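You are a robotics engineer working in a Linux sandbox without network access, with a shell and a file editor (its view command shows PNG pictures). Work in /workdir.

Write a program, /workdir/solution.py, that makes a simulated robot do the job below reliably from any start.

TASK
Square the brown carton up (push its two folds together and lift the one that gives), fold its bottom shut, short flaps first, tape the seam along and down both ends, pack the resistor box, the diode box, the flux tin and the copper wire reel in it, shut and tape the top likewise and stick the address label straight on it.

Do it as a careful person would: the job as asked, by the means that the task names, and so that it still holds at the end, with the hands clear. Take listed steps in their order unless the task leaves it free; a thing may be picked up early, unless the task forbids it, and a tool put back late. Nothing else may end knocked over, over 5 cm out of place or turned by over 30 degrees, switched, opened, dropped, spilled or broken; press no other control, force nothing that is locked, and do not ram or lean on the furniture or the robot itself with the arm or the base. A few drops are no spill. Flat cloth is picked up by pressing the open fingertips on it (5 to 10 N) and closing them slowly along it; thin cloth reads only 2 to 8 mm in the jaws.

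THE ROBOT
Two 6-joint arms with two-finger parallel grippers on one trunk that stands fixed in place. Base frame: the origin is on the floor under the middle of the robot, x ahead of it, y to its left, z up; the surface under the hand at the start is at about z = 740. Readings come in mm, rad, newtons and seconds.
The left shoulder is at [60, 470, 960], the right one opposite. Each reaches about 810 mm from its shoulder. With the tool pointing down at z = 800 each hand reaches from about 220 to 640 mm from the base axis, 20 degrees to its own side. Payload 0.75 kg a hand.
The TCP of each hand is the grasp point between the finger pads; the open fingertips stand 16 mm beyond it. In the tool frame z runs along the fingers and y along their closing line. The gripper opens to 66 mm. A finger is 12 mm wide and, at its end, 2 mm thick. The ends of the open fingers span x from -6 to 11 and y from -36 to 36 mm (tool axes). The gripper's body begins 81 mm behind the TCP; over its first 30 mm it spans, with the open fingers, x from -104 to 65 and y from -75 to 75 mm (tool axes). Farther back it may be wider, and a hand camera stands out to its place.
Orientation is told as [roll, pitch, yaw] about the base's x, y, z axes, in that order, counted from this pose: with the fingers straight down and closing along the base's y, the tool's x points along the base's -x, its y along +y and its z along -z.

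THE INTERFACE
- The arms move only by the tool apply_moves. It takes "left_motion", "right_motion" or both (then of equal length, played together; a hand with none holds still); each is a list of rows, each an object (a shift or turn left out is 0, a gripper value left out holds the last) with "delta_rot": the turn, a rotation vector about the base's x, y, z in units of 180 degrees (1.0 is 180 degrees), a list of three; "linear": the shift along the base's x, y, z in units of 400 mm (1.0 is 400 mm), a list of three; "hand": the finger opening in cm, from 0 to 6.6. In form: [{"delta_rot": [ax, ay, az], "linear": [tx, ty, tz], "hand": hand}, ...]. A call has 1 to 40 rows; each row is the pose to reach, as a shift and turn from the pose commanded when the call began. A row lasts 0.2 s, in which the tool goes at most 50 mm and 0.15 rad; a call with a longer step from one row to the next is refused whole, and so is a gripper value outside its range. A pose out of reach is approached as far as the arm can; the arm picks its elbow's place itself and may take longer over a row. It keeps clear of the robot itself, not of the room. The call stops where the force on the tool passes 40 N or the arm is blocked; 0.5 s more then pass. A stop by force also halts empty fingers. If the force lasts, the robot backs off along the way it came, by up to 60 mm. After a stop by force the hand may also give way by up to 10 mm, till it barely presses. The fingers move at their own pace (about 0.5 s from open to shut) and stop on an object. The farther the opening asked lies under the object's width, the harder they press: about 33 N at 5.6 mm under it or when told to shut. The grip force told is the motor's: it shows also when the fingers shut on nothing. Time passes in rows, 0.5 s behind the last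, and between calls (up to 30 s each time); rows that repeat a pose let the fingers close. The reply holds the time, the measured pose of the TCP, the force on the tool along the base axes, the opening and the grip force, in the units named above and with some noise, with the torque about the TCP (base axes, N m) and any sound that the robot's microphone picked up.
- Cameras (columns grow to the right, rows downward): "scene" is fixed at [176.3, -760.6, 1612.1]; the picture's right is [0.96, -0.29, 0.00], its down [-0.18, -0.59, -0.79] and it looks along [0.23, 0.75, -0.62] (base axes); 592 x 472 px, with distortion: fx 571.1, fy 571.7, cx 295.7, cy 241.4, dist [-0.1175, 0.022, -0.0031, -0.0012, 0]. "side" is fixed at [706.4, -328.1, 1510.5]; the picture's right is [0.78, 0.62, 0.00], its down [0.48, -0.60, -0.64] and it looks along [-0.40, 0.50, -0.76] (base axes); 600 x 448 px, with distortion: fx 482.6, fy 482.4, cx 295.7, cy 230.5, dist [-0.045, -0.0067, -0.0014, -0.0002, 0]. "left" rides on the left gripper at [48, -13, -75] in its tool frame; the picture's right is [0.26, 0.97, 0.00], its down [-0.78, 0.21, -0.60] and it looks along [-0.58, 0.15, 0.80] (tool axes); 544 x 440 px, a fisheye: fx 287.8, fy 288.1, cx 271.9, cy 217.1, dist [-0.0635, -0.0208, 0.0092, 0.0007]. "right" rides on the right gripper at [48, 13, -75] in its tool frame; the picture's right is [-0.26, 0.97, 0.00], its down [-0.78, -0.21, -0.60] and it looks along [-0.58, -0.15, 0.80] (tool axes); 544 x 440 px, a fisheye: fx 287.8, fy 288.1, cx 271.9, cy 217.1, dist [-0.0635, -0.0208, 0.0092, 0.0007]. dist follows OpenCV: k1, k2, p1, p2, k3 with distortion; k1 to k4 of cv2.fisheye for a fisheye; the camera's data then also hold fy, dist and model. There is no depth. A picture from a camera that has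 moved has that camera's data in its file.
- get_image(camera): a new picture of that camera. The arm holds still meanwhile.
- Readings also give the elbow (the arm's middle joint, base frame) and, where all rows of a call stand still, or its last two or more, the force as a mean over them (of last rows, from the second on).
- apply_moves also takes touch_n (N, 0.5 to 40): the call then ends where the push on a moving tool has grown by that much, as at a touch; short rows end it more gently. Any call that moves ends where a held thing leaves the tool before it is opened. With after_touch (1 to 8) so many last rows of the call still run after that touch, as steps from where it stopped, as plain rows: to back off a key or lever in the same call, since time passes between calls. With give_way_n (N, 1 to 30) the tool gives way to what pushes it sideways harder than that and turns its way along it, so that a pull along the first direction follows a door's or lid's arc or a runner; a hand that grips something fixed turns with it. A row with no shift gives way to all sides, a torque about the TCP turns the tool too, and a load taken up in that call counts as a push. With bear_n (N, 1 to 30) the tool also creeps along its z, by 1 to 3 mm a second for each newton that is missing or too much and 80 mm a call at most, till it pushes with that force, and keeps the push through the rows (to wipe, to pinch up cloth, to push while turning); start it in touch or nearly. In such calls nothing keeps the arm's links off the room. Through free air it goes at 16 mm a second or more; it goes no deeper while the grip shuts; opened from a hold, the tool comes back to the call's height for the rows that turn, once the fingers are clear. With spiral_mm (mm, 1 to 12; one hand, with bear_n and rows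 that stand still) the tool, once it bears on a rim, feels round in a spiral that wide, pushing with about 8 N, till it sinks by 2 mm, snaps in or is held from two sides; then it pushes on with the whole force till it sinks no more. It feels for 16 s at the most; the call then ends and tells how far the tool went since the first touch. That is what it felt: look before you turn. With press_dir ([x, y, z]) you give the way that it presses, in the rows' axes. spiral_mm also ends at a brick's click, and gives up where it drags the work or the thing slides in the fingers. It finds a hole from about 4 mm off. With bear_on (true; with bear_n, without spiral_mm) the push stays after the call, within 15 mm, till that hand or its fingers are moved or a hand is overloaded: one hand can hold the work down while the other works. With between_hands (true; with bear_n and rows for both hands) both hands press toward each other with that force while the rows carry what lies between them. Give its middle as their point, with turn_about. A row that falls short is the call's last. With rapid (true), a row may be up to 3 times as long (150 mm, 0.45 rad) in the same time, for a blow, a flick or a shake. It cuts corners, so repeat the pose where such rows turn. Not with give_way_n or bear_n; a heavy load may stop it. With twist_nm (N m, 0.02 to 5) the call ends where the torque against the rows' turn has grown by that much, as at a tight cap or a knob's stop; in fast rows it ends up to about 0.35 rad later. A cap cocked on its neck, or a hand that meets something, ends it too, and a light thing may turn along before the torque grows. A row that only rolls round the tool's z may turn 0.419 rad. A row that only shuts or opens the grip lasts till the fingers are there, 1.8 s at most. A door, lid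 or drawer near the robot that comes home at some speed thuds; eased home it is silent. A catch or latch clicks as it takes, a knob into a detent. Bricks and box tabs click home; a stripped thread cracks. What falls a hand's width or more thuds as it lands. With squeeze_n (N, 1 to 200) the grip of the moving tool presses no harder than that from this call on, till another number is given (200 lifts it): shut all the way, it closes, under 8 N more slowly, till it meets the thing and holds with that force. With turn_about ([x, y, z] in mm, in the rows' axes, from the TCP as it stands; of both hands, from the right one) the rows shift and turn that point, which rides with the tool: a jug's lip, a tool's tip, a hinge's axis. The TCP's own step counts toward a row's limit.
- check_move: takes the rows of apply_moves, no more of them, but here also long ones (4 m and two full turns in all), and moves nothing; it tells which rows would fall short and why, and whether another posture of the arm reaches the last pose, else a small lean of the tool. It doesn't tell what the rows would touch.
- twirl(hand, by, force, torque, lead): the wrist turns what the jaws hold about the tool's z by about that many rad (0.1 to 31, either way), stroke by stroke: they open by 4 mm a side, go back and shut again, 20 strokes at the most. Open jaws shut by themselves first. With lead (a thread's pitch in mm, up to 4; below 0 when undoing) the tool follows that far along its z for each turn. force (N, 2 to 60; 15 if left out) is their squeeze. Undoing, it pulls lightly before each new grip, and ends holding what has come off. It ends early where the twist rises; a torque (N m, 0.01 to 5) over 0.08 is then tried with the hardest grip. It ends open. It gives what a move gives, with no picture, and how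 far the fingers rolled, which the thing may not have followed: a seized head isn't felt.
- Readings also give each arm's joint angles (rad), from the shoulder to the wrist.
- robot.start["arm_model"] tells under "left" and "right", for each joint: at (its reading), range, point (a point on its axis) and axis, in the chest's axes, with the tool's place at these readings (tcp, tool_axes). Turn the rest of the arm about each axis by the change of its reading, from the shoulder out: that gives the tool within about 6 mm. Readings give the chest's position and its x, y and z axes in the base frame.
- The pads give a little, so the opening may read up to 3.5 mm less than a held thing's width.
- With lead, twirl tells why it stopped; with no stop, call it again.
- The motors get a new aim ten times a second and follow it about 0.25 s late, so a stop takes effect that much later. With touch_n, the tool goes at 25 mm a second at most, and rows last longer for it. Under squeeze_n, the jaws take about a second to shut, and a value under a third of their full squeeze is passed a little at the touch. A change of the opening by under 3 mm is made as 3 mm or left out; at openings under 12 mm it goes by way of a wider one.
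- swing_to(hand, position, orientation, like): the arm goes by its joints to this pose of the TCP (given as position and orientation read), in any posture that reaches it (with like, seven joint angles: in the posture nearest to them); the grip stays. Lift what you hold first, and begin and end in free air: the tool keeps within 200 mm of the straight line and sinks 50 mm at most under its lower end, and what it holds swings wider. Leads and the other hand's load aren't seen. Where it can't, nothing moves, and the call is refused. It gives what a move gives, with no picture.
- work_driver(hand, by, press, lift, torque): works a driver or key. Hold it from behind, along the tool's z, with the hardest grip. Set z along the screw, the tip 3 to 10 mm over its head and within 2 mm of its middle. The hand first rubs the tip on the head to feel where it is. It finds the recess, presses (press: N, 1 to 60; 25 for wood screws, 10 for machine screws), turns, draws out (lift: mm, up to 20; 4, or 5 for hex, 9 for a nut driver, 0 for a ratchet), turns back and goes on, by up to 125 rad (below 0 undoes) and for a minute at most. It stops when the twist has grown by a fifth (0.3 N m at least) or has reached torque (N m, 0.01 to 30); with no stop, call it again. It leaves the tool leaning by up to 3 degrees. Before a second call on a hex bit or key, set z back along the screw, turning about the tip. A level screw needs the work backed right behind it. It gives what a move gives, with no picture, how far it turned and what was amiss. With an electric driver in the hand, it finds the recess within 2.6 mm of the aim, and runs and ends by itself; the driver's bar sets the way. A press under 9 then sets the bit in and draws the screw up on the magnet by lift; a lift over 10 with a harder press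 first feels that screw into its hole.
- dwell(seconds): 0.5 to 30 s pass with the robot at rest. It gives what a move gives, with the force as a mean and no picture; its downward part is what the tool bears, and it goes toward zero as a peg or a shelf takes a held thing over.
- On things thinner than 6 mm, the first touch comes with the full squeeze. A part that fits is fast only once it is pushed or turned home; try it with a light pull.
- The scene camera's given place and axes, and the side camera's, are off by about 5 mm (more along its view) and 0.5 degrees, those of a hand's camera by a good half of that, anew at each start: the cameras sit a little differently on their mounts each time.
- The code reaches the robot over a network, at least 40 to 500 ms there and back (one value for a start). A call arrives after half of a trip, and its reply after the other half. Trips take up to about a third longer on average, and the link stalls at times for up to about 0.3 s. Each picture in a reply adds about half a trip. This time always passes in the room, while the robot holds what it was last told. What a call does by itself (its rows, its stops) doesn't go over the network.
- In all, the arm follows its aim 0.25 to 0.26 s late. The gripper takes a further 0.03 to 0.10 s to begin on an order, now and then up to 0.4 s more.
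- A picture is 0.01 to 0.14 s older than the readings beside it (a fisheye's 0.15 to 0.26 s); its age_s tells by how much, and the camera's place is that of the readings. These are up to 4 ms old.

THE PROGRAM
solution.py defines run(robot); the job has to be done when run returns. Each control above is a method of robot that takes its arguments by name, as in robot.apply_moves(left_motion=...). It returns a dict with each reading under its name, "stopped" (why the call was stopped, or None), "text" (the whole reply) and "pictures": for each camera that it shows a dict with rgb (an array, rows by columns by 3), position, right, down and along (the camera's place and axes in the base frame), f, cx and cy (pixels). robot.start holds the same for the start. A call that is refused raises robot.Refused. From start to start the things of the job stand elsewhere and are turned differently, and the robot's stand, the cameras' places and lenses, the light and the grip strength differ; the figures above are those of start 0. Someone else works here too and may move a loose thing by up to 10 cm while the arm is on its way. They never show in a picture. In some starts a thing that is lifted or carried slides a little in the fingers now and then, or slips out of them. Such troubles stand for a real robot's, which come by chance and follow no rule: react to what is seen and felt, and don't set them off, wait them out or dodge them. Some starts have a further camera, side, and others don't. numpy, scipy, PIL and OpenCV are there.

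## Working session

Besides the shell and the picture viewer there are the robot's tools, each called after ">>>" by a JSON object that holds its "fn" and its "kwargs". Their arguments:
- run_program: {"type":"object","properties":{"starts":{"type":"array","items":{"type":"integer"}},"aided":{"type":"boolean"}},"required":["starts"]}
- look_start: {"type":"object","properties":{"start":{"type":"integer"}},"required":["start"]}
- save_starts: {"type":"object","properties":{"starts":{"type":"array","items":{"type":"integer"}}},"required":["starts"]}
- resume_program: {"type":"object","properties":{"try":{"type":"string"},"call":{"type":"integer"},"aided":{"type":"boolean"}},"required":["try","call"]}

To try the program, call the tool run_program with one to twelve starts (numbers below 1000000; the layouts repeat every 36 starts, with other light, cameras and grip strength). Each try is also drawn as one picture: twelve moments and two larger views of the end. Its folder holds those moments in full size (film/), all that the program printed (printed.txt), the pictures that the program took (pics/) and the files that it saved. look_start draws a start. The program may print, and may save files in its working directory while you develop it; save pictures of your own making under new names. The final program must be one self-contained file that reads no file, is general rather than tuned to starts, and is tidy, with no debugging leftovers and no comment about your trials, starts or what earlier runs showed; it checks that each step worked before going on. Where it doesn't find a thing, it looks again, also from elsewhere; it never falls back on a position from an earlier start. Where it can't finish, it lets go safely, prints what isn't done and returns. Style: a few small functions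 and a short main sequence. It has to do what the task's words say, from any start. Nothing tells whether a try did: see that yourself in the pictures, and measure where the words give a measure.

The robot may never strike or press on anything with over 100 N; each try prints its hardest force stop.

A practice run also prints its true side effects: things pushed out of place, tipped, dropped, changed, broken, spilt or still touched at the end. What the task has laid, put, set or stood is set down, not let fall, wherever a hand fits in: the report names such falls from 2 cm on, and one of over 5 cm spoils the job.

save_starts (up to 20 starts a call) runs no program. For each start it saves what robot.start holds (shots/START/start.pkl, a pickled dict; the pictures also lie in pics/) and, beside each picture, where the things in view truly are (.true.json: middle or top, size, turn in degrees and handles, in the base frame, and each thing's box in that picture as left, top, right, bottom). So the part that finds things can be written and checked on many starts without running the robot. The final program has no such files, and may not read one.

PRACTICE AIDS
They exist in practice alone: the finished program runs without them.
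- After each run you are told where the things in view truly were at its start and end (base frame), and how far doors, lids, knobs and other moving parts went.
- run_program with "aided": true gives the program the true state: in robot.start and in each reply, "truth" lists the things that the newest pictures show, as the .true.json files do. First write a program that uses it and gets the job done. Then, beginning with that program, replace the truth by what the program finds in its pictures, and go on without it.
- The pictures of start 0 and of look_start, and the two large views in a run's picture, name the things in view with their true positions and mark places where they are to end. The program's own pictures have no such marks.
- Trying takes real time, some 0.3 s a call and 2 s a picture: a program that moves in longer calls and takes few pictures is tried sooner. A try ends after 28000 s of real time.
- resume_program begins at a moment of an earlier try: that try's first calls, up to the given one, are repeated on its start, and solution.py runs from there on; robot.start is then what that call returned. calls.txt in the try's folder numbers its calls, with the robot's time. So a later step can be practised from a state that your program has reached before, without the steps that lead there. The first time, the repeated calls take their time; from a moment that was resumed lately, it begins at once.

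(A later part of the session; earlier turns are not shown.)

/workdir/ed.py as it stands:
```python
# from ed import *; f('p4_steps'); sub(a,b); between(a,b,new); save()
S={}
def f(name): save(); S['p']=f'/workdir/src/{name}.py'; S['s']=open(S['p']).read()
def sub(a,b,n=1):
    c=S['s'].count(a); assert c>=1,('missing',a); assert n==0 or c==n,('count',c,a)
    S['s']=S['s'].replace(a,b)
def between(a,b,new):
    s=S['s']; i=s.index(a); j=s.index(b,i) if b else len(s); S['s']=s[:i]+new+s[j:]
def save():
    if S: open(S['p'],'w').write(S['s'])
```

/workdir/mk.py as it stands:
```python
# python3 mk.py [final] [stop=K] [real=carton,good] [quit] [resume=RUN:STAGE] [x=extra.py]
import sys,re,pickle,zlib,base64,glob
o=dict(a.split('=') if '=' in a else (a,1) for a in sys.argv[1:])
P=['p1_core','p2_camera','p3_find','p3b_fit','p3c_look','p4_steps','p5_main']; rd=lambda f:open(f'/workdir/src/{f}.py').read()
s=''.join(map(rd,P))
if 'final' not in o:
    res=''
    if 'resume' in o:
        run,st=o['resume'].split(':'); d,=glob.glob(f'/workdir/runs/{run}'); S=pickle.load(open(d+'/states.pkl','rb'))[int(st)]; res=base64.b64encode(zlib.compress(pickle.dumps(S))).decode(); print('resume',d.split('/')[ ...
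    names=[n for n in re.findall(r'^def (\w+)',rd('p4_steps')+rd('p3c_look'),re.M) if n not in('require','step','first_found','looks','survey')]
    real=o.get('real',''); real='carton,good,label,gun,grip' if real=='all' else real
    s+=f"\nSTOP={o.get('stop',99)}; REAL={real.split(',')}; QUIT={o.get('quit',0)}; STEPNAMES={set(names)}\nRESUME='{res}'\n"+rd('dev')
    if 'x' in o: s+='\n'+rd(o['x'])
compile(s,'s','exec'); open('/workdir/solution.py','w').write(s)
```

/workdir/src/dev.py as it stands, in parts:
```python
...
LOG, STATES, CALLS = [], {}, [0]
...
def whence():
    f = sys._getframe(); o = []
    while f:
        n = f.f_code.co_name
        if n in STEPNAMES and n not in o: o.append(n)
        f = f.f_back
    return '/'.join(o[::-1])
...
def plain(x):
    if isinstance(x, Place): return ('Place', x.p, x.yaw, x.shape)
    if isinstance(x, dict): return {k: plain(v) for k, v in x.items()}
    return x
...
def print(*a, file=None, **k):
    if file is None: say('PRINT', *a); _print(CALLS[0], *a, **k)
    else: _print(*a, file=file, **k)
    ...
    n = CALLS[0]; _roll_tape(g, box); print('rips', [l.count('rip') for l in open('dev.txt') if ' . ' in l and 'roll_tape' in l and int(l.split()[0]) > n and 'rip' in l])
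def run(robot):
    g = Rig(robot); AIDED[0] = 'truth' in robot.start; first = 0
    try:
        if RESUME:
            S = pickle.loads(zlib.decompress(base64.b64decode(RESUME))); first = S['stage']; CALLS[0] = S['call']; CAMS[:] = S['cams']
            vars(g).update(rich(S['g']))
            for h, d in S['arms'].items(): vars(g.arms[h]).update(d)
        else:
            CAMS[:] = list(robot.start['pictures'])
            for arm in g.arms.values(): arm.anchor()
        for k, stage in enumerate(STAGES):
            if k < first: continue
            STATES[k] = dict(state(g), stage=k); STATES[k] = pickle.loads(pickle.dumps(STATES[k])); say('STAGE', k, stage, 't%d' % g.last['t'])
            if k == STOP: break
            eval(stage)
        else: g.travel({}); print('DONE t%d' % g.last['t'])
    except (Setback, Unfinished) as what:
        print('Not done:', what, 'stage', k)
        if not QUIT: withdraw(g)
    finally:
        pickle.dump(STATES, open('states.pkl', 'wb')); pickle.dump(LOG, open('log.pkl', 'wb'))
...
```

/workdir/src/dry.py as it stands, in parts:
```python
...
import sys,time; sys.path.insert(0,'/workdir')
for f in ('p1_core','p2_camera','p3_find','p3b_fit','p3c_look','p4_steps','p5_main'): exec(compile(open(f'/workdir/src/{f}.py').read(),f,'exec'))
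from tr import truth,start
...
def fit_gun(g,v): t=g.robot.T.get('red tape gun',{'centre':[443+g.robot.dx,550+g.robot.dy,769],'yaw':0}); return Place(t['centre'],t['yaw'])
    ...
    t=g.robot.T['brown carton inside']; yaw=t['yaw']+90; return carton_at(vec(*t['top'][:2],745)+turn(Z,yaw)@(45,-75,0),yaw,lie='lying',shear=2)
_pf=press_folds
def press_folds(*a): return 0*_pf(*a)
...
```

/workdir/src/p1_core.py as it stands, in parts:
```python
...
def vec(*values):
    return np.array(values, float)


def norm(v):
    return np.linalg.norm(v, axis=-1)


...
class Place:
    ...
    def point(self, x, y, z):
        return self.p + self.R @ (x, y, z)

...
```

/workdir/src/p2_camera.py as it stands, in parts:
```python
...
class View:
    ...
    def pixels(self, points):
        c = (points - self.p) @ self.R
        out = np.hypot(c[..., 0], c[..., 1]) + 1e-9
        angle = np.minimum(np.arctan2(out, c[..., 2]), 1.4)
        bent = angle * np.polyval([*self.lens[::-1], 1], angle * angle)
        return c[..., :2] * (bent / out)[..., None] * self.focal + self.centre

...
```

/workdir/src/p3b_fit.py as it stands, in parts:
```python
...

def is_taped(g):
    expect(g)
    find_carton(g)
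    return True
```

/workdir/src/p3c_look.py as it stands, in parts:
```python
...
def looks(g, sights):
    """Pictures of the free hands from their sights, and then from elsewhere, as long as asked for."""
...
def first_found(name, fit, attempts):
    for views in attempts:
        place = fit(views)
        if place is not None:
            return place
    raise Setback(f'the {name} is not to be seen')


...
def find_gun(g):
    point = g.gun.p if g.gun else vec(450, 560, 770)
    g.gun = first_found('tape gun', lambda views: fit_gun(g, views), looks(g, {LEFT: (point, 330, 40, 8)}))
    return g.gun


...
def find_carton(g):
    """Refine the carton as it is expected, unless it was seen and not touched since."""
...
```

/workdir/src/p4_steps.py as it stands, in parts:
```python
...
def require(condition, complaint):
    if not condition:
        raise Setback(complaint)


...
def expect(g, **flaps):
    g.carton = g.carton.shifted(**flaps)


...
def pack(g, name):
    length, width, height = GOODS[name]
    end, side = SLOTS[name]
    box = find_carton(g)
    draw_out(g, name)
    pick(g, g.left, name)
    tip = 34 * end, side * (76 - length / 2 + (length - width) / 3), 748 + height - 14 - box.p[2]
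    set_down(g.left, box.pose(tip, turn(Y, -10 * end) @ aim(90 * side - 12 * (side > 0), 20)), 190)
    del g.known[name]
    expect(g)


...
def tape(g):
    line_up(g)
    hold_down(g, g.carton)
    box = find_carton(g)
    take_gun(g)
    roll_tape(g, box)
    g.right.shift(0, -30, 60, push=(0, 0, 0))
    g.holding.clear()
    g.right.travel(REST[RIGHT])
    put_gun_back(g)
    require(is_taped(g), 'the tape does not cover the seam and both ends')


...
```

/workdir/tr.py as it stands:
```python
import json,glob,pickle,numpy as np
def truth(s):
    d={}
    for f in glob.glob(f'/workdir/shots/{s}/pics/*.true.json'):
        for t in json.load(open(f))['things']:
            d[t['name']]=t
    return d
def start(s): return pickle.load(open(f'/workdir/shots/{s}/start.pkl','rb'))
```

View /workdir/v/a.png

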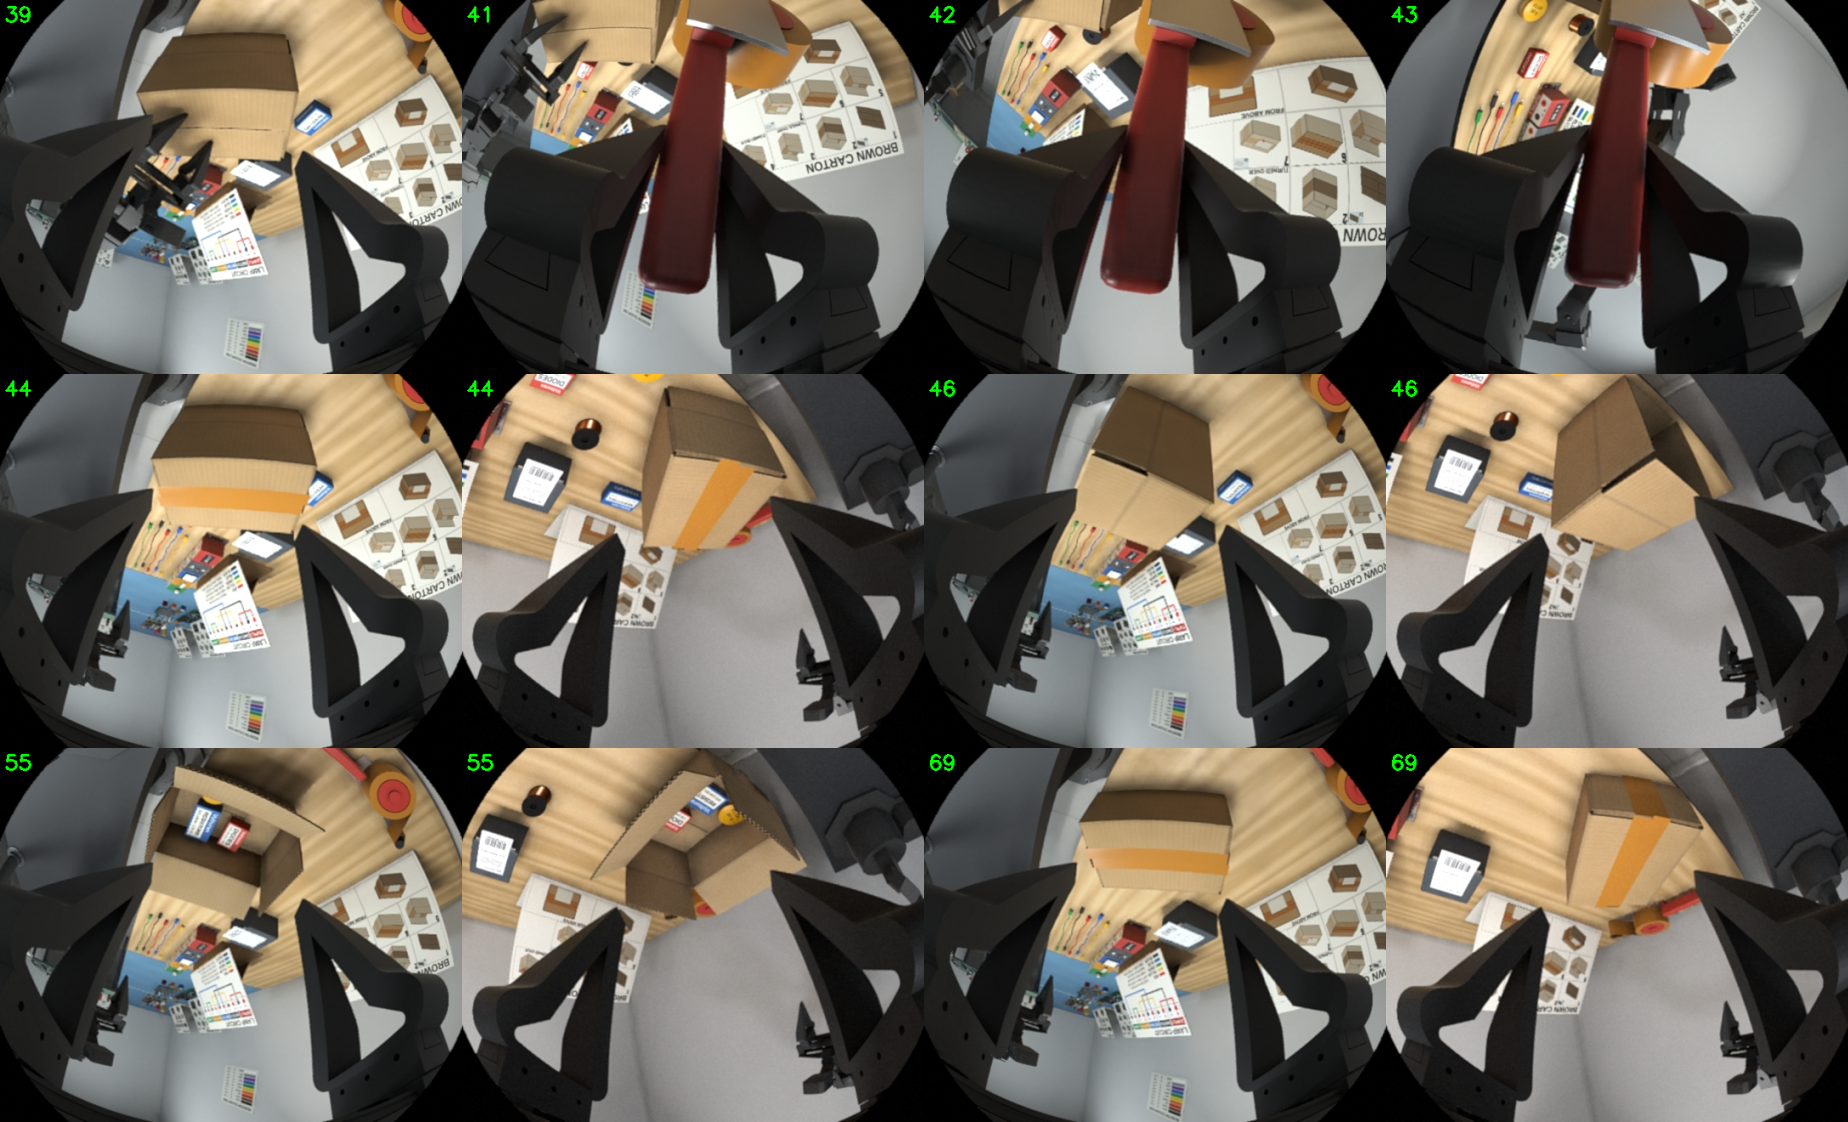

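```bash
cd /workdir && python3 - <<'E'
from ed import *
f('p3c_look')
sub('''    point = g.gun.p if g.gun else vec(450, 560, 770)
    g.gun = first_found('tape gun', lambda views: fit_gun(g, views), looks(g, {LEFT: (point, 330, 40, 8)}))''','''    point = (g.gun.p if g.gun else vec(450, 560, 770)) - (45, 30, 0)
    g.gun = first_found('tape gun', lambda views: fit_gun(g, views), looks(g, {LEFT: (point, 330, 15, 5)}))''')
S['s']+='''

def untaped(g):
    """The spots of the seam, from the far wall to the near one, that no picture shows tape on."""
    box, bare = find_carton(g), np.ones(len(SEAM), bool)
    sights = {LEFT: (box.point(90, 0, 40), 270, box.yaw - 150, 25), RIGHT: (box.point(-90, 0, 40), 330, 45, 35)}
    for views in itertools.islice(looks(g, sights), 2):
        bare &= ~tape_seen(box, views)
        if not bare.any():
            break
    return np.flatnonzero(bare)
'''
f('p3b_fit')
between('def is_taped',None,'''def sample(image, pixels):
    """An image's values at pixels; 0 outside it."""
    flat = np.float32(pixels).reshape(-1, 2)
    rows = np.resize(flat, (len(flat) // 1000 + 1, 1000, 2))
    values = cv2.remap(image, rows, None, cv2.INTER_LINEAR).reshape(-1, *image.shape[2:])
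    return values[:len(flat)].reshape(pixels.shape[:-1] + image.shape[2:])


# Spots that the tape has to cover, in the shut carton's frame, each with the normal of its face.
SEAM = np.array([(114, 0, z, *X) for z in (13, 30, 45)] + [(x, 0, 55, *Z) for x in np.linspace(102, -102, 13)]
                + [(-114, 0, z, *-X) for z in (45, 30, 13)])


def tape_seen(box, views):
    """Whether each spot of the seam is more orange than the card to both sides of it."""
    points, normals = box.p + SEAM[:, :3] @ box.R.T, SEAM[:, 3:] @ box.R.T
    seen = np.zeros(len(SEAM), bool)
    for view in views:
        across = points[:, None] + np.outer((-45, -11, 11, 45), box.R[:, 1])
        red, _, blue = sample(np.float32(cv2.blur(view.rgb, (3, 3))), view.pixels(across)).T
        pale = (blue + 1) / (red + 1)
        facing = ((view.p - points) * normals).sum(1) > 0.2 * norm(view.p - points)
        seen |= facing & (pale[1:3].min(0) < 0.82 * pale[[0, 3]].min(0))
    return seen
''')
f('p4_steps')
sub('''    require(is_taped(g), 'the tape does not cover the seam and both ends')''','''    expect(g)
    require(not len(untaped(g)), 'the tape does not cover the seam and both ends')''')
f('dev')
sub("def run(robot):","""_tape_seen = tape_seen
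def tape_seen(box, views):
    r = _tape_seen(box, views); LOG.append(dict(kind='tape', views=[v.record for v in views], true=plain(box), where=whence(), call=CALLS[0])); return r
_untaped = untaped
def untaped(g):
    r = _untaped(g); print('bare', r); return r if 'tape' in REAL else []
def run(robot):""")
f('dry')
sub("_pf=press_folds","def tape_seen(b,v): return np.ones(19,bool)\n_pf=press_folds")
save()
E
python3 src/dry.py 13 x | cut -c1-170; python3 mk.py quit=5
```

```text
13 RAKE d l  d 450,29 >440,-18,-60  calls 682 pics 77 t 1244 cpu 10
      clear_table/find_carton/travel : rlim 7
      clear_table/park/set_down : lfeeder 3
      square_up/cage_folds : ltable 1, rtable -7, rfeeder 11
      square_up/pop/press_folds : ltable -10
      tip_over/travel : rcarton -2
      pack_all/pack/pick : lfeeder 4
      shut/fold_shorts/push_shorts/fold : rlim 7
      shut/tape/line_up/steer : rfeeder 6
      stick_label/take_label : rfeeder -5
      stick_label/lay_label : rcarton -14
```

>>> {"fn": "run_program", "kwargs": {"starts": [0,4,17,21,23,25,28,31], "aided": true}}

```text
start 0: the program ran to its end; ended at 1119 s after 599 calls; force stops 3, the hardest at 53 N; side effects: none; picture: runs/089_start0/film.png
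truly, at the start (base frame, mm): resistor box middle [322.0, 143.0, 755.0], turned 92.0 degrees; brown carton inside top [443.0, 332.0, 818.0], turned -81.0 degrees; diode box middle [362.0, 37.0, 754.0], turned -105.0 degrees; flux tin middle [406.0, -71.0, 753.0], turned -173.0 degrees; copper wire reel middle [324.0, -79.0, 756.0], turned 95.0 degrees; address label middle [490.0, -16.0, 815.0], turned -94.0 degrees; brown carton left bottom flap middle [398.0, 360.0, 748.0], turned to 0.0 degrees (shut 90.0, open 0.0); brown carton front bottom flap middle [400.0, 325.0, 742.0], turned to 0.0 degrees (shut 90.0, open 0.0); brown carton left wall middle [482.0, 373.0, 748.0], turned to 2.0 degrees (shut 90.0, open 0.0); red tape gun middle [452.0, 548.0, 769.0], turned 3.0 degrees; black banana plug middle [329.0, -192.0, 746.0], turned 90.0 degrees; label feeder middle [516.0, -18.0, 777.0], turned -94.0 degrees; blue banana plug middle [391.0, -189.0, 746.0], turned 90.0 degrees; green banana plug middle [298.0, -225.0, 746.0], turned 90.0 degrees; red banana plug middle [360.0, -227.0, 746.0], turned 90.0 degrees; brown carton back bottom flap middle [422.0, 177.0, 751.0], turned to 0.0 degrees (shut 90.0, open 0.0)
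truly, at the end (base frame, mm): brown carton middle [425.0, 121.0, 866.0], turned 34.0 degrees; resistor box middle [180.0, 114.0, 71.0], turned 101.0 degrees; brown carton inside top [382.0, 185.0, 911.0], turned 34.0 degrees; diode box middle [363.0, -20.0, 754.0], turned 122.0 degrees; flux tin middle [406.0, -93.0, 753.0], turned -179.0 degrees; copper wire reel middle [333.0, -98.0, 756.0], turned 135.0 degrees; address label middle [490.0, -16.0, 815.0], turned -94.0 degrees; red tape gun middle [451.0, 539.0, 769.0], turned 6.0 degrees; brown carton back wall middle [344.0, 252.0, 866.0], turned to 92.6 degrees (shut 90.0, open 0.0); black banana plug middle [329.0, -192.0, 746.0], turned 90.0 degrees; green banana plug middle [298.0, -225.0, 746.0], turned 90.0 degrees; brown carton back bottom flap middle [366.0, 220.0, 917.0], turned to 90.3 degrees (shut 90.0, open 0.0); red banana plug middle [360.0, -227.0, 746.0], turned 90.0 degrees; brown carton right wall middle [477.0, 249.0, 866.0], turned to 87.4 degrees (shut 90.0, open 0.0); brown carton right bottom flap middle [445.0, 229.0, 907.0], turned to 98.7 degrees (shut 90.0, open 0.0); blue banana plug middle [391.0, -189.0, 746.0], turned 90.0 degrees
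truly, parts that move: brown carton left bottom flap turns from 90 (shut) to 0 (open) degrees: 0 at the start, 0 to 167.4 on the way, 97.2 at the end; brown carton front bottom flap turns from 90 (shut) to 0 (open) degrees: 0 at the start, -1.5 to 90.5 on the way, 90.5 at the end; brown carton left wall turns from 90 (shut) to 0 (open) degrees: 2 at the start, 2 to 135 on the way, 87.4 at the end; brown carton back bottom flap turns from 90 (shut) to 0 (open) degrees: 0 at the start, -7.4 to 90.6 on the way, 90.3 at the end; brown carton right bottom flap turns from 90 (shut) to 0 (open) degrees: -0 at the start, -0 to 164.3 on the way, 98.7 at the end; brown carton right wall turns from 90 (shut) to 0 (open) degrees: 2 at the start, 2 to 135 on the way, 87.4 at the end; brown carton back wall turns from 90 (shut) to 0 (open) degrees: 178 at the start, 45 to 178 on the way, 92.6 at the end; brown carton back top flap turns from 90 (shut) to 0 (open) degrees: 0 at the start, -1 to 0.4 on the way, 0.4 at the end
394 rips [3, 1, 1, 1, 5, 2, 1, 1]
401 tape the seam: stopped in row 36 (left hand): the force on the tool passed its limit at 53 N (the readings are from after the stop); the commanded pose is now the measured one
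482 rips [2, 1, 1, 6, 2, 1, 1]
493 tape the seam: stopped in row 37 (left hand): the force on the tool passed its limit at 51 N (the readings are from after the stop); the commanded pose is now the measured one
577 rips [1, 3, 1, 1, 6, 2, 1, 1]
585 tape the seam: stopped in row 36 (left hand): the force on the tool passed its limit at 47 N (the readings are from after the stop); the commanded pose is now the measured one
599 Not done: tape the seam stage 7

start 4: the program ran to its end; ended at 663 s after 396 calls; force stops 3, the hardest at 42 N; side effects: none; picture: runs/089_start4/film.png
truly, at the start (base frame, mm): resistor box middle [323.0, 25.0, 755.0], turned 44.0 degrees; brown carton inside top [478.0, 351.0, 818.0], turned -113.0 degrees; diode box middle [432.0, 20.0, 754.0], turned -8.0 degrees; flux tin middle [405.0, -77.0, 753.0], turned 132.0 degrees; copper wire reel middle [312.0, -112.0, 756.0], turned -17.0 degrees; address label middle [579.0, -29.0, 815.0], turned -86.0 degrees; brown carton back bottom flap middle [378.0, 230.0, 751.0], turned to 0.0 degrees (shut 90.0, open 0.0); brown carton front bottom flap middle [437.0, 368.0, 742.0], turned to 0.0 degrees (shut 90.0, open 0.0); brown carton right bottom flap middle [368.0, 197.0, 744.0], turned to -0.0 degrees (shut 90.0, open 0.0); brown carton left bottom flap middle [454.0, 399.0, 748.0], turned to 0.0 degrees (shut 90.0, open 0.0); brown carton back wall middle [460.0, 196.0, 751.0], turned to 178.0 degrees (shut 90.0, open 0.0); black banana plug middle [329.0, -192.0, 746.0], turned 90.0 degrees; brown carton right wall middle [446.0, 163.0, 744.0], turned to 2.0 degrees (shut 90.0, open 0.0); blue banana plug middle [391.0, -189.0, 746.0], turned 90.0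 degrees; brown carton left wall middle [533.0, 366.0, 748.0], turned to 2.0 degrees (shut 90.0, open 0.0); green banana plug middle [298.0, -225.0, 746.0], turned 90.0 degrees
truly, at the end (base frame, mm): brown carton middle [416.0, 114.0, 866.0], turned 38.0 degrees; resistor box middle [324.0, -36.0, 755.0], turned -29.0 degrees; brown carton inside top [369.0, 175.0, 911.0], turned 38.0 degrees; diode box middle [432.0, 20.0, 754.0], turned -8.0 degrees; flux tin middle [405.0, -77.0, 753.0], turned 132.0 degrees; copper wire reel middle [312.0, -112.0, 756.0], turned -17.0 degrees; address label middle [579.0, -29.0, 815.0], turned -86.0 degrees; brown carton front bottom flap middle [397.0, 138.0, 940.0], turned to 53.4 degrees (shut 90.0, open 0.0); brown carton back bottom flap middle [346.0, 216.0, 940.0], turned to 53.4 degrees (shut 90.0, open 0.0); brown carton left bottom flap middle [314.0, 131.0, 907.0], turned to 99.2 degrees (shut 90.0, open 0.0); brown carton right bottom flap middle [430.0, 223.0, 908.0], turned to 97.1 degrees (shut 90.0, open 0.0); brown carton left wall middle [283.0, 109.0, 866.0], turned to 87.4 degrees (shut 90.0, open 0.0); red tape gun middle [468.0, 555.0, 769.0], turned -14.0 degrees; brown carton back wall middle [328.0, 240.0, 866.0], turned to 92.6 degrees (shut 90.0, open 0.0); brown carton right wall middle [461.0, 245.0, 866.0], turned to 87.4 degrees (shut 90.0, open 0.0); brown carton left top flap middle [283.0, 109.0, 782.0], turned to -0.0 degrees (shut 90.0, open 0.0)
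truly, parts that move: brown carton back bottom flap turns from 90 (shut) to 0 (open) degrees: 0 at the start, -5.9 to 90.5 on the way, 53.4 at the end; brown carton front bottom flap turns from 90 (shut) to 0 (open) degrees: 0 at the start, -1.5 to 90.5 on the way, 53.4 at the end; brown carton right bottom flap turns from 90 (shut) to 0 (open) degrees: -0 at the start, -0 to 163.4 on the way, 97.1 at the end; brown carton left bottom flap turns from 90 (shut) to 0 (open) degrees: 0 at the start, 0 to 168.6 on the way, 99.2 at the end; brown carton back wall turns from 90 (shut) to 0 (open) degrees: 178 at the start, 45 to 178 on the way, 92.6 at the end; brown carton right wall turns from 90 (shut) to 0 (open) degrees: 2 at the start, 2 to 135 on the way, 87.4 at the end; brown carton left wall turns from 90 (shut) to 0 (open) degrees: 2 at the start, 2 to 135 on the way, 87.4 at the end; brown carton right top flap turns from 90 (shut) to 0 (open) degrees: -0 at the start, -0 to -0 on the way, -0 at the end
297 tape the seam: stopped in row 3 (left hand): the force on the tool passed its limit at 40 N (the readings are from after the stop); the commanded pose is now the measured one
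342 tape the seam: stopped in row 3 (left hand): the force on the tool passed its limit at 42 N (the readings are from after the stop); the commanded pose is now the measured one
388 tape the seam: stopped in row 3 (left hand): the force on the tool passed its limit at 40 N (the readings are from after the stop); the commanded pose is now the measured one
396 Not done: tape the seam stage 7

start 17: the program ran to its end; ended at 738 s after 403 calls; force stops 0; side effects: none; picture: runs/089_start17/film.png
truly, at the start (base frame, mm): resistor box middle [407.0, 38.0, 755.0], turned -97.0 degrees; brown carton inside top [458.0, 343.0, 818.0], turned -87.0 degrees; diode box middle [493.0, 31.0, 754.0], turned 30.0 degrees; flux tin middle [467.0, -61.0, 753.0], turned -115.0 degrees; copper wire reel middle [352.0, -98.0, 756.0], turned -175.0 degrees; address label middle [610.0, -43.0, 815.0], turned -72.0 degrees; brown carton left bottom flap middle [417.0, 376.0, 748.0], turned to 0.0 degrees (shut 90.0, open 0.0); brown carton left wall middle [501.0, 380.0, 748.0], turned to 2.0 degrees (shut 90.0, open 0.0); brown carton front bottom flap middle [414.0, 341.0, 742.0], turned to 0.0 degrees (shut 90.0, open 0.0); brown carton left top flap middle [586.0, 383.0, 748.0], turned to 0.0 degrees (shut 90.0, open 0.0); red tape gun middle [485.0, 555.0, 769.0], turned 0.0 degrees; brown carton front top flap middle [592.0, 349.0, 742.0], turned to 0.0 degrees (shut 90.0, open 0.0); brown carton back bottom flap middle [421.0, 191.0, 751.0], turned to 0.0 degrees (shut 90.0, open 0.0); brown carton back wall middle [510.0, 195.0, 751.0], turned to 178.0 degrees (shut 90.0, open 0.0); brown carton right wall middle [511.0, 159.0, 744.0], turned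 to 2.0 degrees (shut 90.0, open 0.0); brown carton back top flap middle [598.0, 199.0, 751.0], turned to 0.0 degrees (shut 90.0, open 0.0)
truly, at the end (base frame, mm): brown carton middle [435.0, 127.0, 866.0], turned 30.0 degrees; resistor box middle [394.0, -22.0, 755.0], turned -90.0 degrees; brown carton inside top [396.0, 193.0, 911.0], turned 30.0 degrees; diode box middle [480.0, 23.0, 754.0], turned 90.0 degrees; flux tin middle [467.0, -61.0, 753.0], turned -115.0 degrees; copper wire reel middle [352.0, -98.0, 756.0], turned -175.0 degrees; address label middle [610.0, -43.0, 815.0], turned -72.0 degrees; brown carton left bottom flap middle [321.0, 149.0, 945.0], turned to 33.9 degrees (shut 90.0, open 0.0); brown carton front bottom flap middle [435.0, 126.0, 955.0], turned to -1.4 degrees (shut 90.0, open 0.0); brown carton back bottom flap middle [363.0, 264.0, 955.0], turned to -1.4 degrees (shut 90.0, open 0.0); brown carton left wall middle [302.0, 140.0, 866.0], turned to 87.5 degrees (shut 90.0, open 0.0); brown carton back wall middle [364.0, 263.0, 866.0], turned to 92.5 degrees (shut 90.0, open 0.0); brown carton right bottom flap middle [463.0, 233.0, 908.0], turned to 98.3 degrees (shut 90.0, open 0.0); brown carton left top flap middle [302.0, 140.0, 782.0], turned to 0.6 degrees (shut 90.0, open 0.0); brown carton right wall middle [496.0, 251.0, 866.0], turned to 87.5 degrees (shut 90.0, open 0.0); brown carton front top flap middle [434.0, 128.0, 778.0], turned to 1.4 degrees (shut 90.0, open 0.0)
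truly, parts that move: brown carton left bottom flap turns from 90 (shut) to 0 (open) degrees: 0 at the start, 0 to 70.3 on the way, 33.9 at the end; brown carton left wall turns from 90 (shut) to 0 (open) degrees: 2 at the start, 2 to 135 on the way, 87.5 at the end; brown carton front bottom flap turns from 90 (shut) to 0 (open) degrees: 0 at the start, -6 to 1.5 on the way, -1.4 at the end; brown carton left top flap turns from 90 (shut) to 0 (open) degrees: 0 at the start, -1.1 to 1.9 on the way, 0.6 at the end; brown carton front top flap turns from 90 (shut) to 0 (open) degrees: 0 at the start, -0.9 to 3.2 on the way, 1.4 at the end; brown carton back bottom flap turns from 90 (shut) to 0 (open) degrees: 0 at the start, -7 to 0 on the way, -1.4 at the end; brown carton back wall turns from 90 (shut) to 0 (open) degrees: 178 at the start, 45 to 178 on the way, 92.5 at the end; brown carton right wall turns from 90 (shut) to 0 (open) degrees: 2 at the start, 2 to 135 on the way, 87.5 at the end
271 fold the short flaps: they spring back
316 fold the short flaps: they spring back
357 fold the short flaps: they spring back
399 fold the short flaps: they spring back
403 Not done: fold the short flaps stage 5

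start 21: the program ran to its end; ended at 1064 s after 590 calls; force stops 2, the hardest at 44 N; side effects: pc carton back bottom is still touched; pc carton front bottom is still touched; pc gun is still touched; picture: runs/089_start21/film.png
truly, at the start (base frame, mm): resistor box middle [304.0, 41.0, 755.0], turned -77.0 degrees; brown carton inside top [455.0, 350.0, 818.0], turned -116.0 degrees; diode box middle [466.0, -55.0, 754.0], turned 100.0 degrees; flux tin middle [580.0, 101.0, 753.0], turned 154.0 degrees; copper wire reel middle [313.0, -118.0, 756.0], turned 109.0 degrees; address label middle [560.0, -25.0, 815.0], turned -110.0 degrees; brown carton front bottom flap middle [415.0, 369.0, 742.0], turned to 0.0 degrees (shut 90.0, open 0.0); brown carton left bottom flap middle [433.0, 399.0, 748.0], turned to 0.0 degrees (shut 90.0, open 0.0); brown carton back bottom flap middle [350.0, 234.0, 751.0], turned to 0.0 degrees (shut 90.0, open 0.0); brown carton right bottom flap middle [338.0, 200.0, 744.0], turned to -0.0 degrees (shut 90.0, open 0.0); brown carton left wall middle [510.0, 362.0, 748.0], turned to 2.0 degrees (shut 90.0, open 0.0); brown carton back wall middle [430.0, 195.0, 751.0], turned to 178.0 degrees (shut 90.0, open 0.0); wiring chart middle [687.0, -390.0, 894.0], turned -90.0 degrees; red tape gun middle [459.0, 541.0, 769.0], turned 0.0 degrees; brown carton right wall middle [415.0, 163.0, 744.0], turned to 2.0 degrees (shut 90.0, open 0.0); brown carton left top flap middle [587.0, 326.0, 748.0], turned to 0.0 degrees (shut 90.0, open 0.0)
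truly, at the end (base frame, mm): brown carton middle [424.0, 111.0, 866.0], turned 33.0 degrees; resistor box middle [391.0, -116.0, 755.0], turned -89.0 degrees; brown carton inside top [383.0, 176.0, 911.0], turned 33.0 degrees; diode box middle [460.0, -61.0, 754.0], turned 151.0 degrees; flux tin middle [580.0, 101.0, 753.0], turned 154.0 degrees; copper wire reel middle [313.0, -118.0, 756.0], turned 109.0 degrees; address label middle [560.0, -25.0, 815.0], turned -110.0 degrees; brown carton front bottom flap middle [403.0, 144.0, 917.0], turned to 90.5 degrees (shut 90.0, open 0.0); brown carton back bottom flap middle [367.0, 212.0, 917.0], turned to 90.5 degrees (shut 90.0, open 0.0); brown carton left bottom flap middle [324.0, 137.0, 907.0], turned to 99.2 degrees (shut 90.0, open 0.0); brown carton right bottom flap middle [447.0, 219.0, 909.0], turned to 96.5 degrees (shut 90.0, open 0.0); brown carton back wall middle [347.0, 244.0, 866.0], turned to 92.6 degrees (shut 90.0, open 0.0); brown carton left wall middle [291.0, 118.0, 866.0], turned to 87.4 degrees (shut 90.0, open 0.0); red tape gun middle [479.0, 237.0, 1060.0], turned -133.0 degrees; brown carton right wall middle [480.0, 238.0, 866.0], turned to 87.4 degrees (shut 90.0, open 0.0); brown carton front top flap middle [423.0, 113.0, 778.0], turned to 3.2 degrees (shut 90.0, open 0.0)
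truly, parts that move: brown carton front bottom flap turns from 90 (shut) to 0 (open) degrees: 0 at the start, -1.5 to 90.6 on the way, 90.5 at the end; brown carton left bottom flap turns from 90 (shut) to 0 (open) degrees: 0 at the start, -0.5 to 165.6 on the way, 99.2 at the end; brown carton back bottom flap turns from 90 (shut) to 0 (open) degrees: 0 at the start, -8.3 to 90.5 on the way, 90.5 at the end; brown carton right bottom flap turns from 90 (shut) to 0 (open) degrees: -0 at the start, -0 to 164 on the way, 96.5 at the end; brown carton left wall turns from 90 (shut) to 0 (open) degrees: 2 at the start, 2 to 135 on the way, 87.4 at the end; brown carton back wall turns from 90 (shut) to 0 (open) degrees: 178 at the start, 45 to 178 on the way, 92.6 at the end; brown carton right wall turns from 90 (shut) to 0 (open) degrees: 2 at the start, 2 to 135 on the way, 87.4 at the end; brown carton left top flap turns from 90 (shut) to 0 (open) degrees: 0 at the start, -0.1 to 0 on the way, -0.1 at the end
174 square the carton up: neither fold gives
202 square the carton up: neither fold gives
422 rips [1, 1, 2, 1, 1]
433 tape the seam: stopped in row 35 (left hand): the force on the tool passed its limit at 42 N (the readings are from after the stop); the commanded pose is now the measured one
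516 rips [2, 1, 1, 6, 2, 1, 1]
527 tape the seam: stopped in row 35 (left hand): the force on the tool passed its limit at 44 N (the readings are from after the stop); the commanded pose is now the measured one
590 tape the seam: the tape does not catch
590 Not done: QUIT stage 7

start 23: the program ran to its end; ended at 467 s after 224 calls; force stops 0; side effects: none; picture: runs/089_start23/film.png
truly, at the start (base frame, mm): resistor box middle [306.0, 105.0, 755.0], turned -119.0 degrees; brown carton inside top [478.0, 312.0, 818.0], turned -79.0 degrees; diode box middle [409.0, 62.0, 754.0], turned 116.0 degrees; flux tin middle [431.0, -81.0, 753.0], turned -70.0 degrees; copper wire reel middle [317.0, -64.0, 756.0], turned -94.0 degrees; address label middle [538.0, -31.0, 815.0], turned -120.0 degrees; brown carton left bottom flap middle [432.0, 339.0, 748.0], turned to 0.0 degrees (shut 90.0, open 0.0); brown carton right bottom flap middle [473.0, 123.0, 744.0], turned to -0.0 degrees (shut 90.0, open 0.0); brown carton left wall middle [515.0, 355.0, 748.0], turned to 2.0 degrees (shut 90.0, open 0.0); brown carton back bottom flap middle [462.0, 157.0, 751.0], turned to 0.0 degrees (shut 90.0, open 0.0); brown carton front bottom flap middle [435.0, 304.0, 742.0], turned to 0.0 degrees (shut 90.0, open 0.0); label feeder middle [560.0, -44.0, 777.0], turned -120.0 degrees; red tape gun middle [466.0, 557.0, 769.0], turned -1.0 degrees; blue banana plug middle [391.0, -189.0, 746.0], turned 90.0 degrees; black banana plug middle [329.0, -192.0, 746.0], turned 90.0 degrees; brown carton left top flap middle [599.0, 371.0, 748.0], turned to 0.0 degrees (shut 90.0, open 0.0)
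truly, at the end (base frame, mm): resistor box middle [343.0, -9.0, 755.0], turned 149.0 degrees; brown carton inside top [330.0, 358.0, 819.0], turned -92.0 degrees; diode box middle [426.0, -6.0, 754.0], turned 90.0 degrees; flux tin middle [431.0, -81.0, 753.0], turned -70.0 degrees; copper wire reel middle [316.0, -66.0, 756.0], turned -94.0 degrees; address label middle [538.0, -31.0, 815.0], turned -120.0 degrees; brown carton right wall middle [369.0, 171.0, 745.0], turned to 2.0 degrees (shut 90.0, open 0.0); red tape gun middle [466.0, 557.0, 769.0], turned -3.0 degrees; brown carton back wall middle [370.0, 207.0, 751.0], turned to 178.0 degrees (shut 90.0, open 0.0); brown carton right bottom flap middle [284.0, 174.0, 745.0], turned to -0.1 degrees (shut 90.0, open 0.0); brown carton left wall middle [375.0, 392.0, 748.0], turned to 2.0 degrees (shut 90.0, open 0.0); brown carton right top flap middle [454.0, 169.0, 745.0], turned to 0.7 degrees (shut 90.0, open 0.0); brown carton back bottom flap middle [281.0, 209.0, 751.0], turned to 0.4 degrees (shut 90.0, open 0.0); brown carton left top flap middle [460.0, 389.0, 748.0], turned to -0.2 degrees (shut 90.0, open 0.0); brown carton back top flap middle [459.0, 204.0, 751.0], turned to -0.3 degrees (shut 90.0, open 0.0); brown carton left bottom flap middle [290.0, 394.0, 748.0], turned to 0.8 degrees (shut 90.0, open 0.0)
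truly, parts that move: brown carton left bottom flap turns from 90 (shut) to 0 (open) degrees: 0 at the start, 0 to 0.8 on the way, 0.8 at the end; brown carton right bottom flap turns from 90 (shut) to 0 (open) degrees: -0 at the start, -0.1 to 0.6 on the way, -0.1 at the end; brown carton left wall turns from 90 (shut) to 0 (open) degrees: 2 at the start, 2 to 2 on the way, 2 at the end; brown carton back bottom flap turns from 90 (shut) to 0 (open) degrees: 0 at the start, -0.2 to 0.4 on the way, 0.4 at the end; brown carton front bottom flap turns from 90 (shut) to 0 (open) degrees: 0 at the start, -0.5 to 0.2 on the way, -0.5 at the end; brown carton left top flap turns from 90 (shut) to 0 (open) degrees: 0 at the start, -1 to 0 on the way, -0.2 at the end; brown carton right wall turns from 90 (shut) to 0 (open) degrees: 2 at the start, 2 to 2 on the way, 2 at the end; brown carton back wall turns from 90 (shut) to 0 (open) degrees: 178 at the start, 178 to 178 on the way, 178 at the end
154 square the carton up: neither fold gives
185 square the carton up: neither fold gives
190 while letting go: stopped in row 11 (right hand): the held thing left the tool; the commanded pose is now the measured one
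214 square the carton up: neither fold gives
224 Not done: square the carton up stage 2

start 25: the program ran to its end; ended at 1449 s after 772 calls; force stops 2, the hardest at 45 N; side effects: none; picture: runs/089_start25/film.png
truly, at the start (base frame, mm): resistor box middle [315.0, 19.0, 755.0], turned -76.0 degrees; brown carton inside top [373.0, 317.0, 818.0], turned -59.0 degrees; diode box middle [421.0, 21.0, 754.0], turned 30.0 degrees; flux tin middle [412.0, -70.0, 753.0], turned -144.0 degrees; copper wire reel middle [297.0, -85.0, 756.0], turned 110.0 degrees; address label middle [561.0, 2.0, 815.0], turned -98.0 degrees; brown carton left wall middle [393.0, 371.0, 748.0], turned to 2.0 degrees (shut 90.0, open 0.0); brown carton left top flap middle [465.0, 415.0, 748.0], turned to 0.0 degrees (shut 90.0, open 0.0); red tape gun middle [462.0, 549.0, 769.0], turned -3.0 degrees; brown carton left bottom flap middle [320.0, 326.0, 748.0], turned to 0.0 degrees (shut 90.0, open 0.0); brown carton front top flap middle [487.0, 387.0, 742.0], turned to 0.0 degrees (shut 90.0, open 0.0); brown carton back bottom flap middle [413.0, 166.0, 751.0], turned to 0.0 degrees (shut 90.0, open 0.0); brown carton right bottom flap middle [435.0, 138.0, 744.0], turned to -0.0 degrees (shut 90.0, open 0.0); black banana plug middle [329.0, -192.0, 746.0], turned 90.0 degrees; brown carton front bottom flap middle [335.0, 294.0, 742.0], turned to 0.0 degrees (shut 90.0, open 0.0); blue banana plug middle [391.0, -189.0, 746.0], turned 90.0 degrees
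truly, at the end (base frame, mm): brown carton middle [428.0, 121.0, 792.0], turned -149.0 degrees; copper wire reel middle [401.0, 244.0, 763.0], turned -13.0 degrees; address label middle [561.0, 2.0, 815.0], turned -98.0 degrees; brown carton front top flap middle [412.0, 147.0, 867.0], turned to 50.8 degrees (shut 90.0, open 0.0); brown carton back top flap middle [359.0, 225.0, 868.0], turned to 50.1 degrees (shut 90.0, open 0.0); brown carton right top flap middle [322.0, 148.0, 834.0], turned to 98.5 degrees (shut 90.0, open 0.0); red tape gun middle [469.0, 430.0, 789.0], turned -20.0 degrees; brown carton left top flap middle [449.0, 223.0, 840.0], turned to 88.4 degrees (shut 90.0, open 0.0); brown carton right wall middle [290.0, 128.0, 792.0], turned to 88.2 degrees (shut 90.0, open 0.0); brown carton back wall middle [344.0, 250.0, 792.0], turned to 91.8 degrees (shut 90.0, open 0.0); brown carton back bottom flap middle [364.0, 218.0, 742.0], turned to 90.0 degrees (shut 90.0, open 0.0); brown carton left wall middle [481.0, 244.0, 792.0], turned to 88.2 degrees (shut 90.0, open 0.0); brown carton left bottom flap middle [449.0, 223.0, 745.0], turned to 89.7 degrees (shut 90.0, open 0.0); label feeder middle [587.0, -2.0, 777.0], turned -98.0 degrees; blue banana plug middle [391.0, -189.0, 746.0], turned 90.0 degrees; black banana plug middle [329.0, -192.0, 746.0], turned 90.0 degrees
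truly, parts that move: brown carton left wall turns from 90 (shut) to 0 (open) degrees: 2 at the start, 2 to 135 on the way, 88.2 at the end; brown carton left top flap turns from 90 (shut) to 0 (open) degrees: 0 at the start, -9.7 to 141.6 on the way, 88.4 at the end; brown carton left bottom flap turns from 90 (shut) to 0 (open) degrees: 0 at the start, 0 to 164.8 on the way, 89.7 at the end; brown carton front top flap turns from 90 (shut) to 0 (open) degrees: 0 at the start, -95.4 to 90.3 on the way, 50.8 at the end; brown carton back bottom flap turns from 90 (shut) to 0 (open) degrees: 0 at the start, -8.5 to 90.6 on the way, 90 at the end; brown carton right bottom flap turns from 90 (shut) to 0 (open) degrees: -0 at the start, -0 to 168.8 on the way, 89.7 at the end; brown carton front bottom flap turns from 90 (shut) to 0 (open) degrees: 0 at the start, -1.5 to 90.5 on the way, 90 at the end; brown carton right wall turns from 90 (shut) to 0 (open) degrees: 2 at the start, 2 to 135 on the way, 88.2 at the end
362 rips [2, 1, 2, 6, 2, 1, 1]
385 bare []
633 fold the short flaps: they spring back
699 tape the seam: stopped in row 13 (left hand): the held thing left the tool; the commanded pose is now the measured one
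731 tape the seam: stopped in row 2 (left hand): the force on the tool passed its limit at 45 N (the readings are from after the stop); the commanded pose is now the measured one
764 tape the seam: stopped in row 2 (left hand): the force on the tool passed its limit at 40 N (the readings are from after the stop); the commanded pose is now the measured one
772 Not done: tape the seam stage 13

start 28: the program ran to its end; ended at 1308 s after 567 calls; force stops 3, the hardest at 49 N; side effects: none; picture: runs/089_start28/film.png
truly, at the start (base frame, mm): brown carton middle [499.0, 309.0, 742.0], turned -114.0 degrees; resistor box middle [319.0, -6.0, 755.0], turned -98.0 degrees; brown carton inside top [458.0, 327.0, 818.0], turned -114.0 degrees; diode box middle [448.0, 5.0, 754.0], turned -107.0 degrees; flux tin middle [433.0, -108.0, 753.0], turned 84.0 degrees; copper wire reel middle [314.0, -115.0, 756.0], turned -93.0 degrees; address label middle [549.0, -23.0, 815.0], turned -100.0 degrees; brown carton left bottom flap middle [436.0, 375.0, 748.0], turned to 0.0 degrees (shut 90.0, open 0.0); blue banana plug middle [391.0, -188.0, 746.0], turned 90.0 degrees; black banana plug middle [329.0, -191.0, 746.0], turned 90.0 degrees; brown carton front bottom flap middle [418.0, 344.0, 742.0], turned to 0.0 degrees (shut 90.0, open 0.0); brown carton left wall middle [513.0, 341.0, 748.0], turned to 2.0 degrees (shut 90.0, open 0.0); red banana plug middle [360.0, -226.0, 746.0], turned 90.0 degrees; green banana plug middle [298.0, -224.0, 746.0], turned 90.0 degrees; yellow banana plug middle [422.0, -222.0, 746.0], turned 90.0 degrees; label feeder middle [575.0, -28.0, 777.0], turned -100.0 degrees
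truly, at the end (base frame, mm): brown carton middle [423.0, 120.0, 866.0], turned 35.0 degrees; resistor box middle [368.0, -61.0, 755.0], turned -30.0 degrees; brown carton inside top [379.0, 182.0, 911.0], turned 35.0 degrees; diode box middle [435.0, -23.0, 754.0], turned -59.0 degrees; flux tin middle [433.0, -108.0, 753.0], turned 84.0 degrees; copper wire reel middle [314.0, -115.0, 756.0], turned -93.0 degrees; address label middle [549.0, -23.0, 815.0], turned -100.0 degrees; red tape gun middle [441.0, 543.0, 769.0], turned 3.0 degrees; brown carton back wall middle [340.0, 249.0, 866.0], turned to 92.6 degrees (shut 90.0, open 0.0); black banana plug middle [329.0, -191.0, 746.0], turned 90.0 degrees; green banana plug middle [298.0, -224.0, 746.0], turned 90.0 degrees; red banana plug middle [360.0, -226.0, 746.0], turned 90.0 degrees; blue banana plug middle [391.0, -188.0, 746.0], turned 90.0 degrees; brown carton back bottom flap middle [362.0, 218.0, 917.0], turned to 90.3 degrees (shut 90.0, open 0.0); brown carton right wall middle [473.0, 249.0, 866.0], turned to 87.4 degrees (shut 90.0, open 0.0); brown carton right bottom flap middle [441.0, 229.0, 907.0], turned to 100.0 degrees (shut 90.0, open 0.0)
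truly, parts that move: brown carton left bottom flap turns from 90 (shut) to 0 (open) degrees: 0 at the start, 0 to 165.3 on the way, 99.3 at the end; brown carton front bottom flap turns from 90 (shut) to 0 (open) degrees: 0 at the start, -1.5 to 90.6 on the way, 90.5 at the end; brown carton left wall turns from 90 (shut) to 0 (open) degrees: 2 at the start, 2 to 125.2 on the way, 87.4 at the end; brown carton right wall turns from 90 (shut) to 0 (open) degrees: 2 at the start, 2 to 135 on the way, 87.4 at the end; brown carton right top flap turns from 90 (shut) to 0 (open) degrees: -0 at the start, -0 to 0.1 on the way, 0.1 at the end; brown carton right bottom flap turns from 90 (shut) to 0 (open) degrees: -0 at the start, -0 to 166.1 on the way, 100 at the end; brown carton back top flap turns from 90 (shut) to 0 (open) degrees: 0 at the start, -2.4 to 2.7 on the way, -1.1 at the end; brown carton back bottom flap turns from 90 (shut) to 0 (open) degrees: 0 at the start, -6.8 to 90.6 on the way, 90.3 at the end
370 rips [1, 1, 2, 5, 3, 1]
380 tape the seam: stopped in row 38 (left hand): the force on the tool passed its limit at 46 N (the readings are from after the stop); the commanded pose is now the measured one
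458 rips [3, 1, 2, 6, 2, 2, 1]
468 tape the seam: stopped in row 38 (left hand): the force on the tool passed its limit at 49 N (the readings are from after the stop); the commanded pose is now the measured one
545 rips [3, 1, 2, 3, 1, 1]
554 tape the seam: stopped in row 35 (left hand): the force on the tool passed its limit at 43 N (the readings are from after the stop); the commanded pose is now the measured one
567 Not done: tape the seam stage 7

start 31: the program ran to its end; ended at 1035 s after 591 calls; force stops 0; side effects: none; picture: runs/089_start31/film.png
truly, at the start (base frame, mm): resistor box middle [322.0, 62.0, 755.0], turned 128.0 degrees; brown carton inside top [340.0, 382.0, 818.0], turned -100.0 degrees; diode box middle [412.0, 45.0, 754.0], turned -89.0 degrees; flux tin middle [540.0, 206.0, 753.0], turned -61.0 degrees; copper wire reel middle [398.0, -35.0, 756.0], turned 98.0 degrees; address label middle [521.0, 40.0, 815.0], turned -92.0 degrees; brown carton right wall middle [353.0, 192.0, 744.0], turned to 2.0 degrees (shut 90.0, open 0.0); brown carton right bottom flap middle [270.0, 206.0, 744.0], turned to -0.0 degrees (shut 90.0, open 0.0); brown carton back wall middle [359.0, 226.0, 751.0], turned to 178.0 degrees (shut 90.0, open 0.0); brown carton back bottom flap middle [272.0, 241.0, 751.0], turned to 0.0 degrees (shut 90.0, open 0.0); black banana plug middle [329.0, -142.0, 746.0], turned 90.0 degrees; brown carton left bottom flap middle [306.0, 423.0, 748.0], turned to 0.0 degrees (shut 90.0, open 0.0); blue banana plug middle [391.0, -139.0, 746.0], turned 90.0 degrees; brown carton left wall middle [390.0, 409.0, 748.0], turned to 2.0 degrees (shut 90.0, open 0.0); green banana plug middle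 [298.0, -175.0, 746.0], turned 90.0 degrees; brown carton front bottom flap middle [297.0, 389.0, 742.0], turned to 0.0 degrees (shut 90.0, open 0.0)
truly, at the end (base frame, mm): brown carton middle [356.0, 210.0, 792.0], turned -175.0 degrees; resistor box middle [309.0, 254.0, 762.0], turned 95.0 degrees; brown carton inside top [349.0, 287.0, 748.0], turned -175.0 degrees; diode box middle [665.0, 141.0, 754.0], turned -90.0 degrees; flux tin middle [422.0, 32.0, 753.0], turned 30.0 degrees; copper wire reel middle [398.0, -35.0, 756.0], turned 98.0 degrees; address label middle [521.0, 40.0, 815.0], turned -92.0 degrees; label feeder middle [547.0, 39.0, 777.0], turned -92.0 degrees; carton leaflet middle [829.0, 222.0, 873.0], turned -84.0 degrees; brown carton left top flap middle [456.0, 296.0, 877.0], turned to 1.3 degrees (shut 90.0, open 0.0); brown carton left wall middle [457.0, 296.0, 792.0], turned to 87.5 degrees (shut 90.0, open 0.0); brown carton front top flap middle [358.0, 180.0, 866.0], turned to -53.1 degrees (shut 90.0, open 0.0); brown carton left bottom flap middle [419.0, 291.0, 748.0], turned to 94.2 degrees (shut 90.0, open 0.0); green banana plug middle [298.0, -175.0, 746.0], turned 90.0 degrees; black banana plug middle [329.0, -142.0, 746.0], turned 90.0 degrees; red banana plug middle [360.0, -177.0, 746.0], turned 90.0 degrees
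truly, parts that move: brown carton right wall turns from 90 (shut) to 0 (open) degrees: 2 at the start, 2 to 135 on the way, 87.5 at the end; brown carton right bottom flap turns from 90 (shut) to 0 (open) degrees: -0 at the start, -0 to 165.4 on the way, 90 at the end; brown carton back wall turns from 90 (shut) to 0 (open) degrees: 178 at the start, 45 to 178 on the way, 92.5 at the end; brown carton back bottom flap turns from 90 (shut) to 0 (open) degrees: 0 at the start, -6.9 to 90.5 on the way, 90 at the end; brown carton left bottom flap turns from 90 (shut) to 0 (open) degrees: 0 at the start, 0 to 163.7 on the way, 94.2 at the end; brown carton left wall turns from 90 (shut) to 0 (open) degrees: 2 at the start, 2 to 135 on the way, 87.5 at the end; brown carton front bottom flap turns from 90 (shut) to 0 (open) degrees: 0 at the start, -1.5 to 90.5 on the way, 90.4 at the end; brown carton back top flap turns from 90 (shut) to 0 (open) degrees: 0 at the start, -97 to 1.3 on the way, -52.4 at the end
402 rips [2, 1, 1, 6, 2, 1]
432 bare [17 18]
547 pack the diode box: it is not in the fingers
569 pack the diode box: a pose was out of reach
574 while letting go: a pose was out of reach
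587 pack the diode box: a pose was out of reach
591 Not done: pack the diode box stage 10
```

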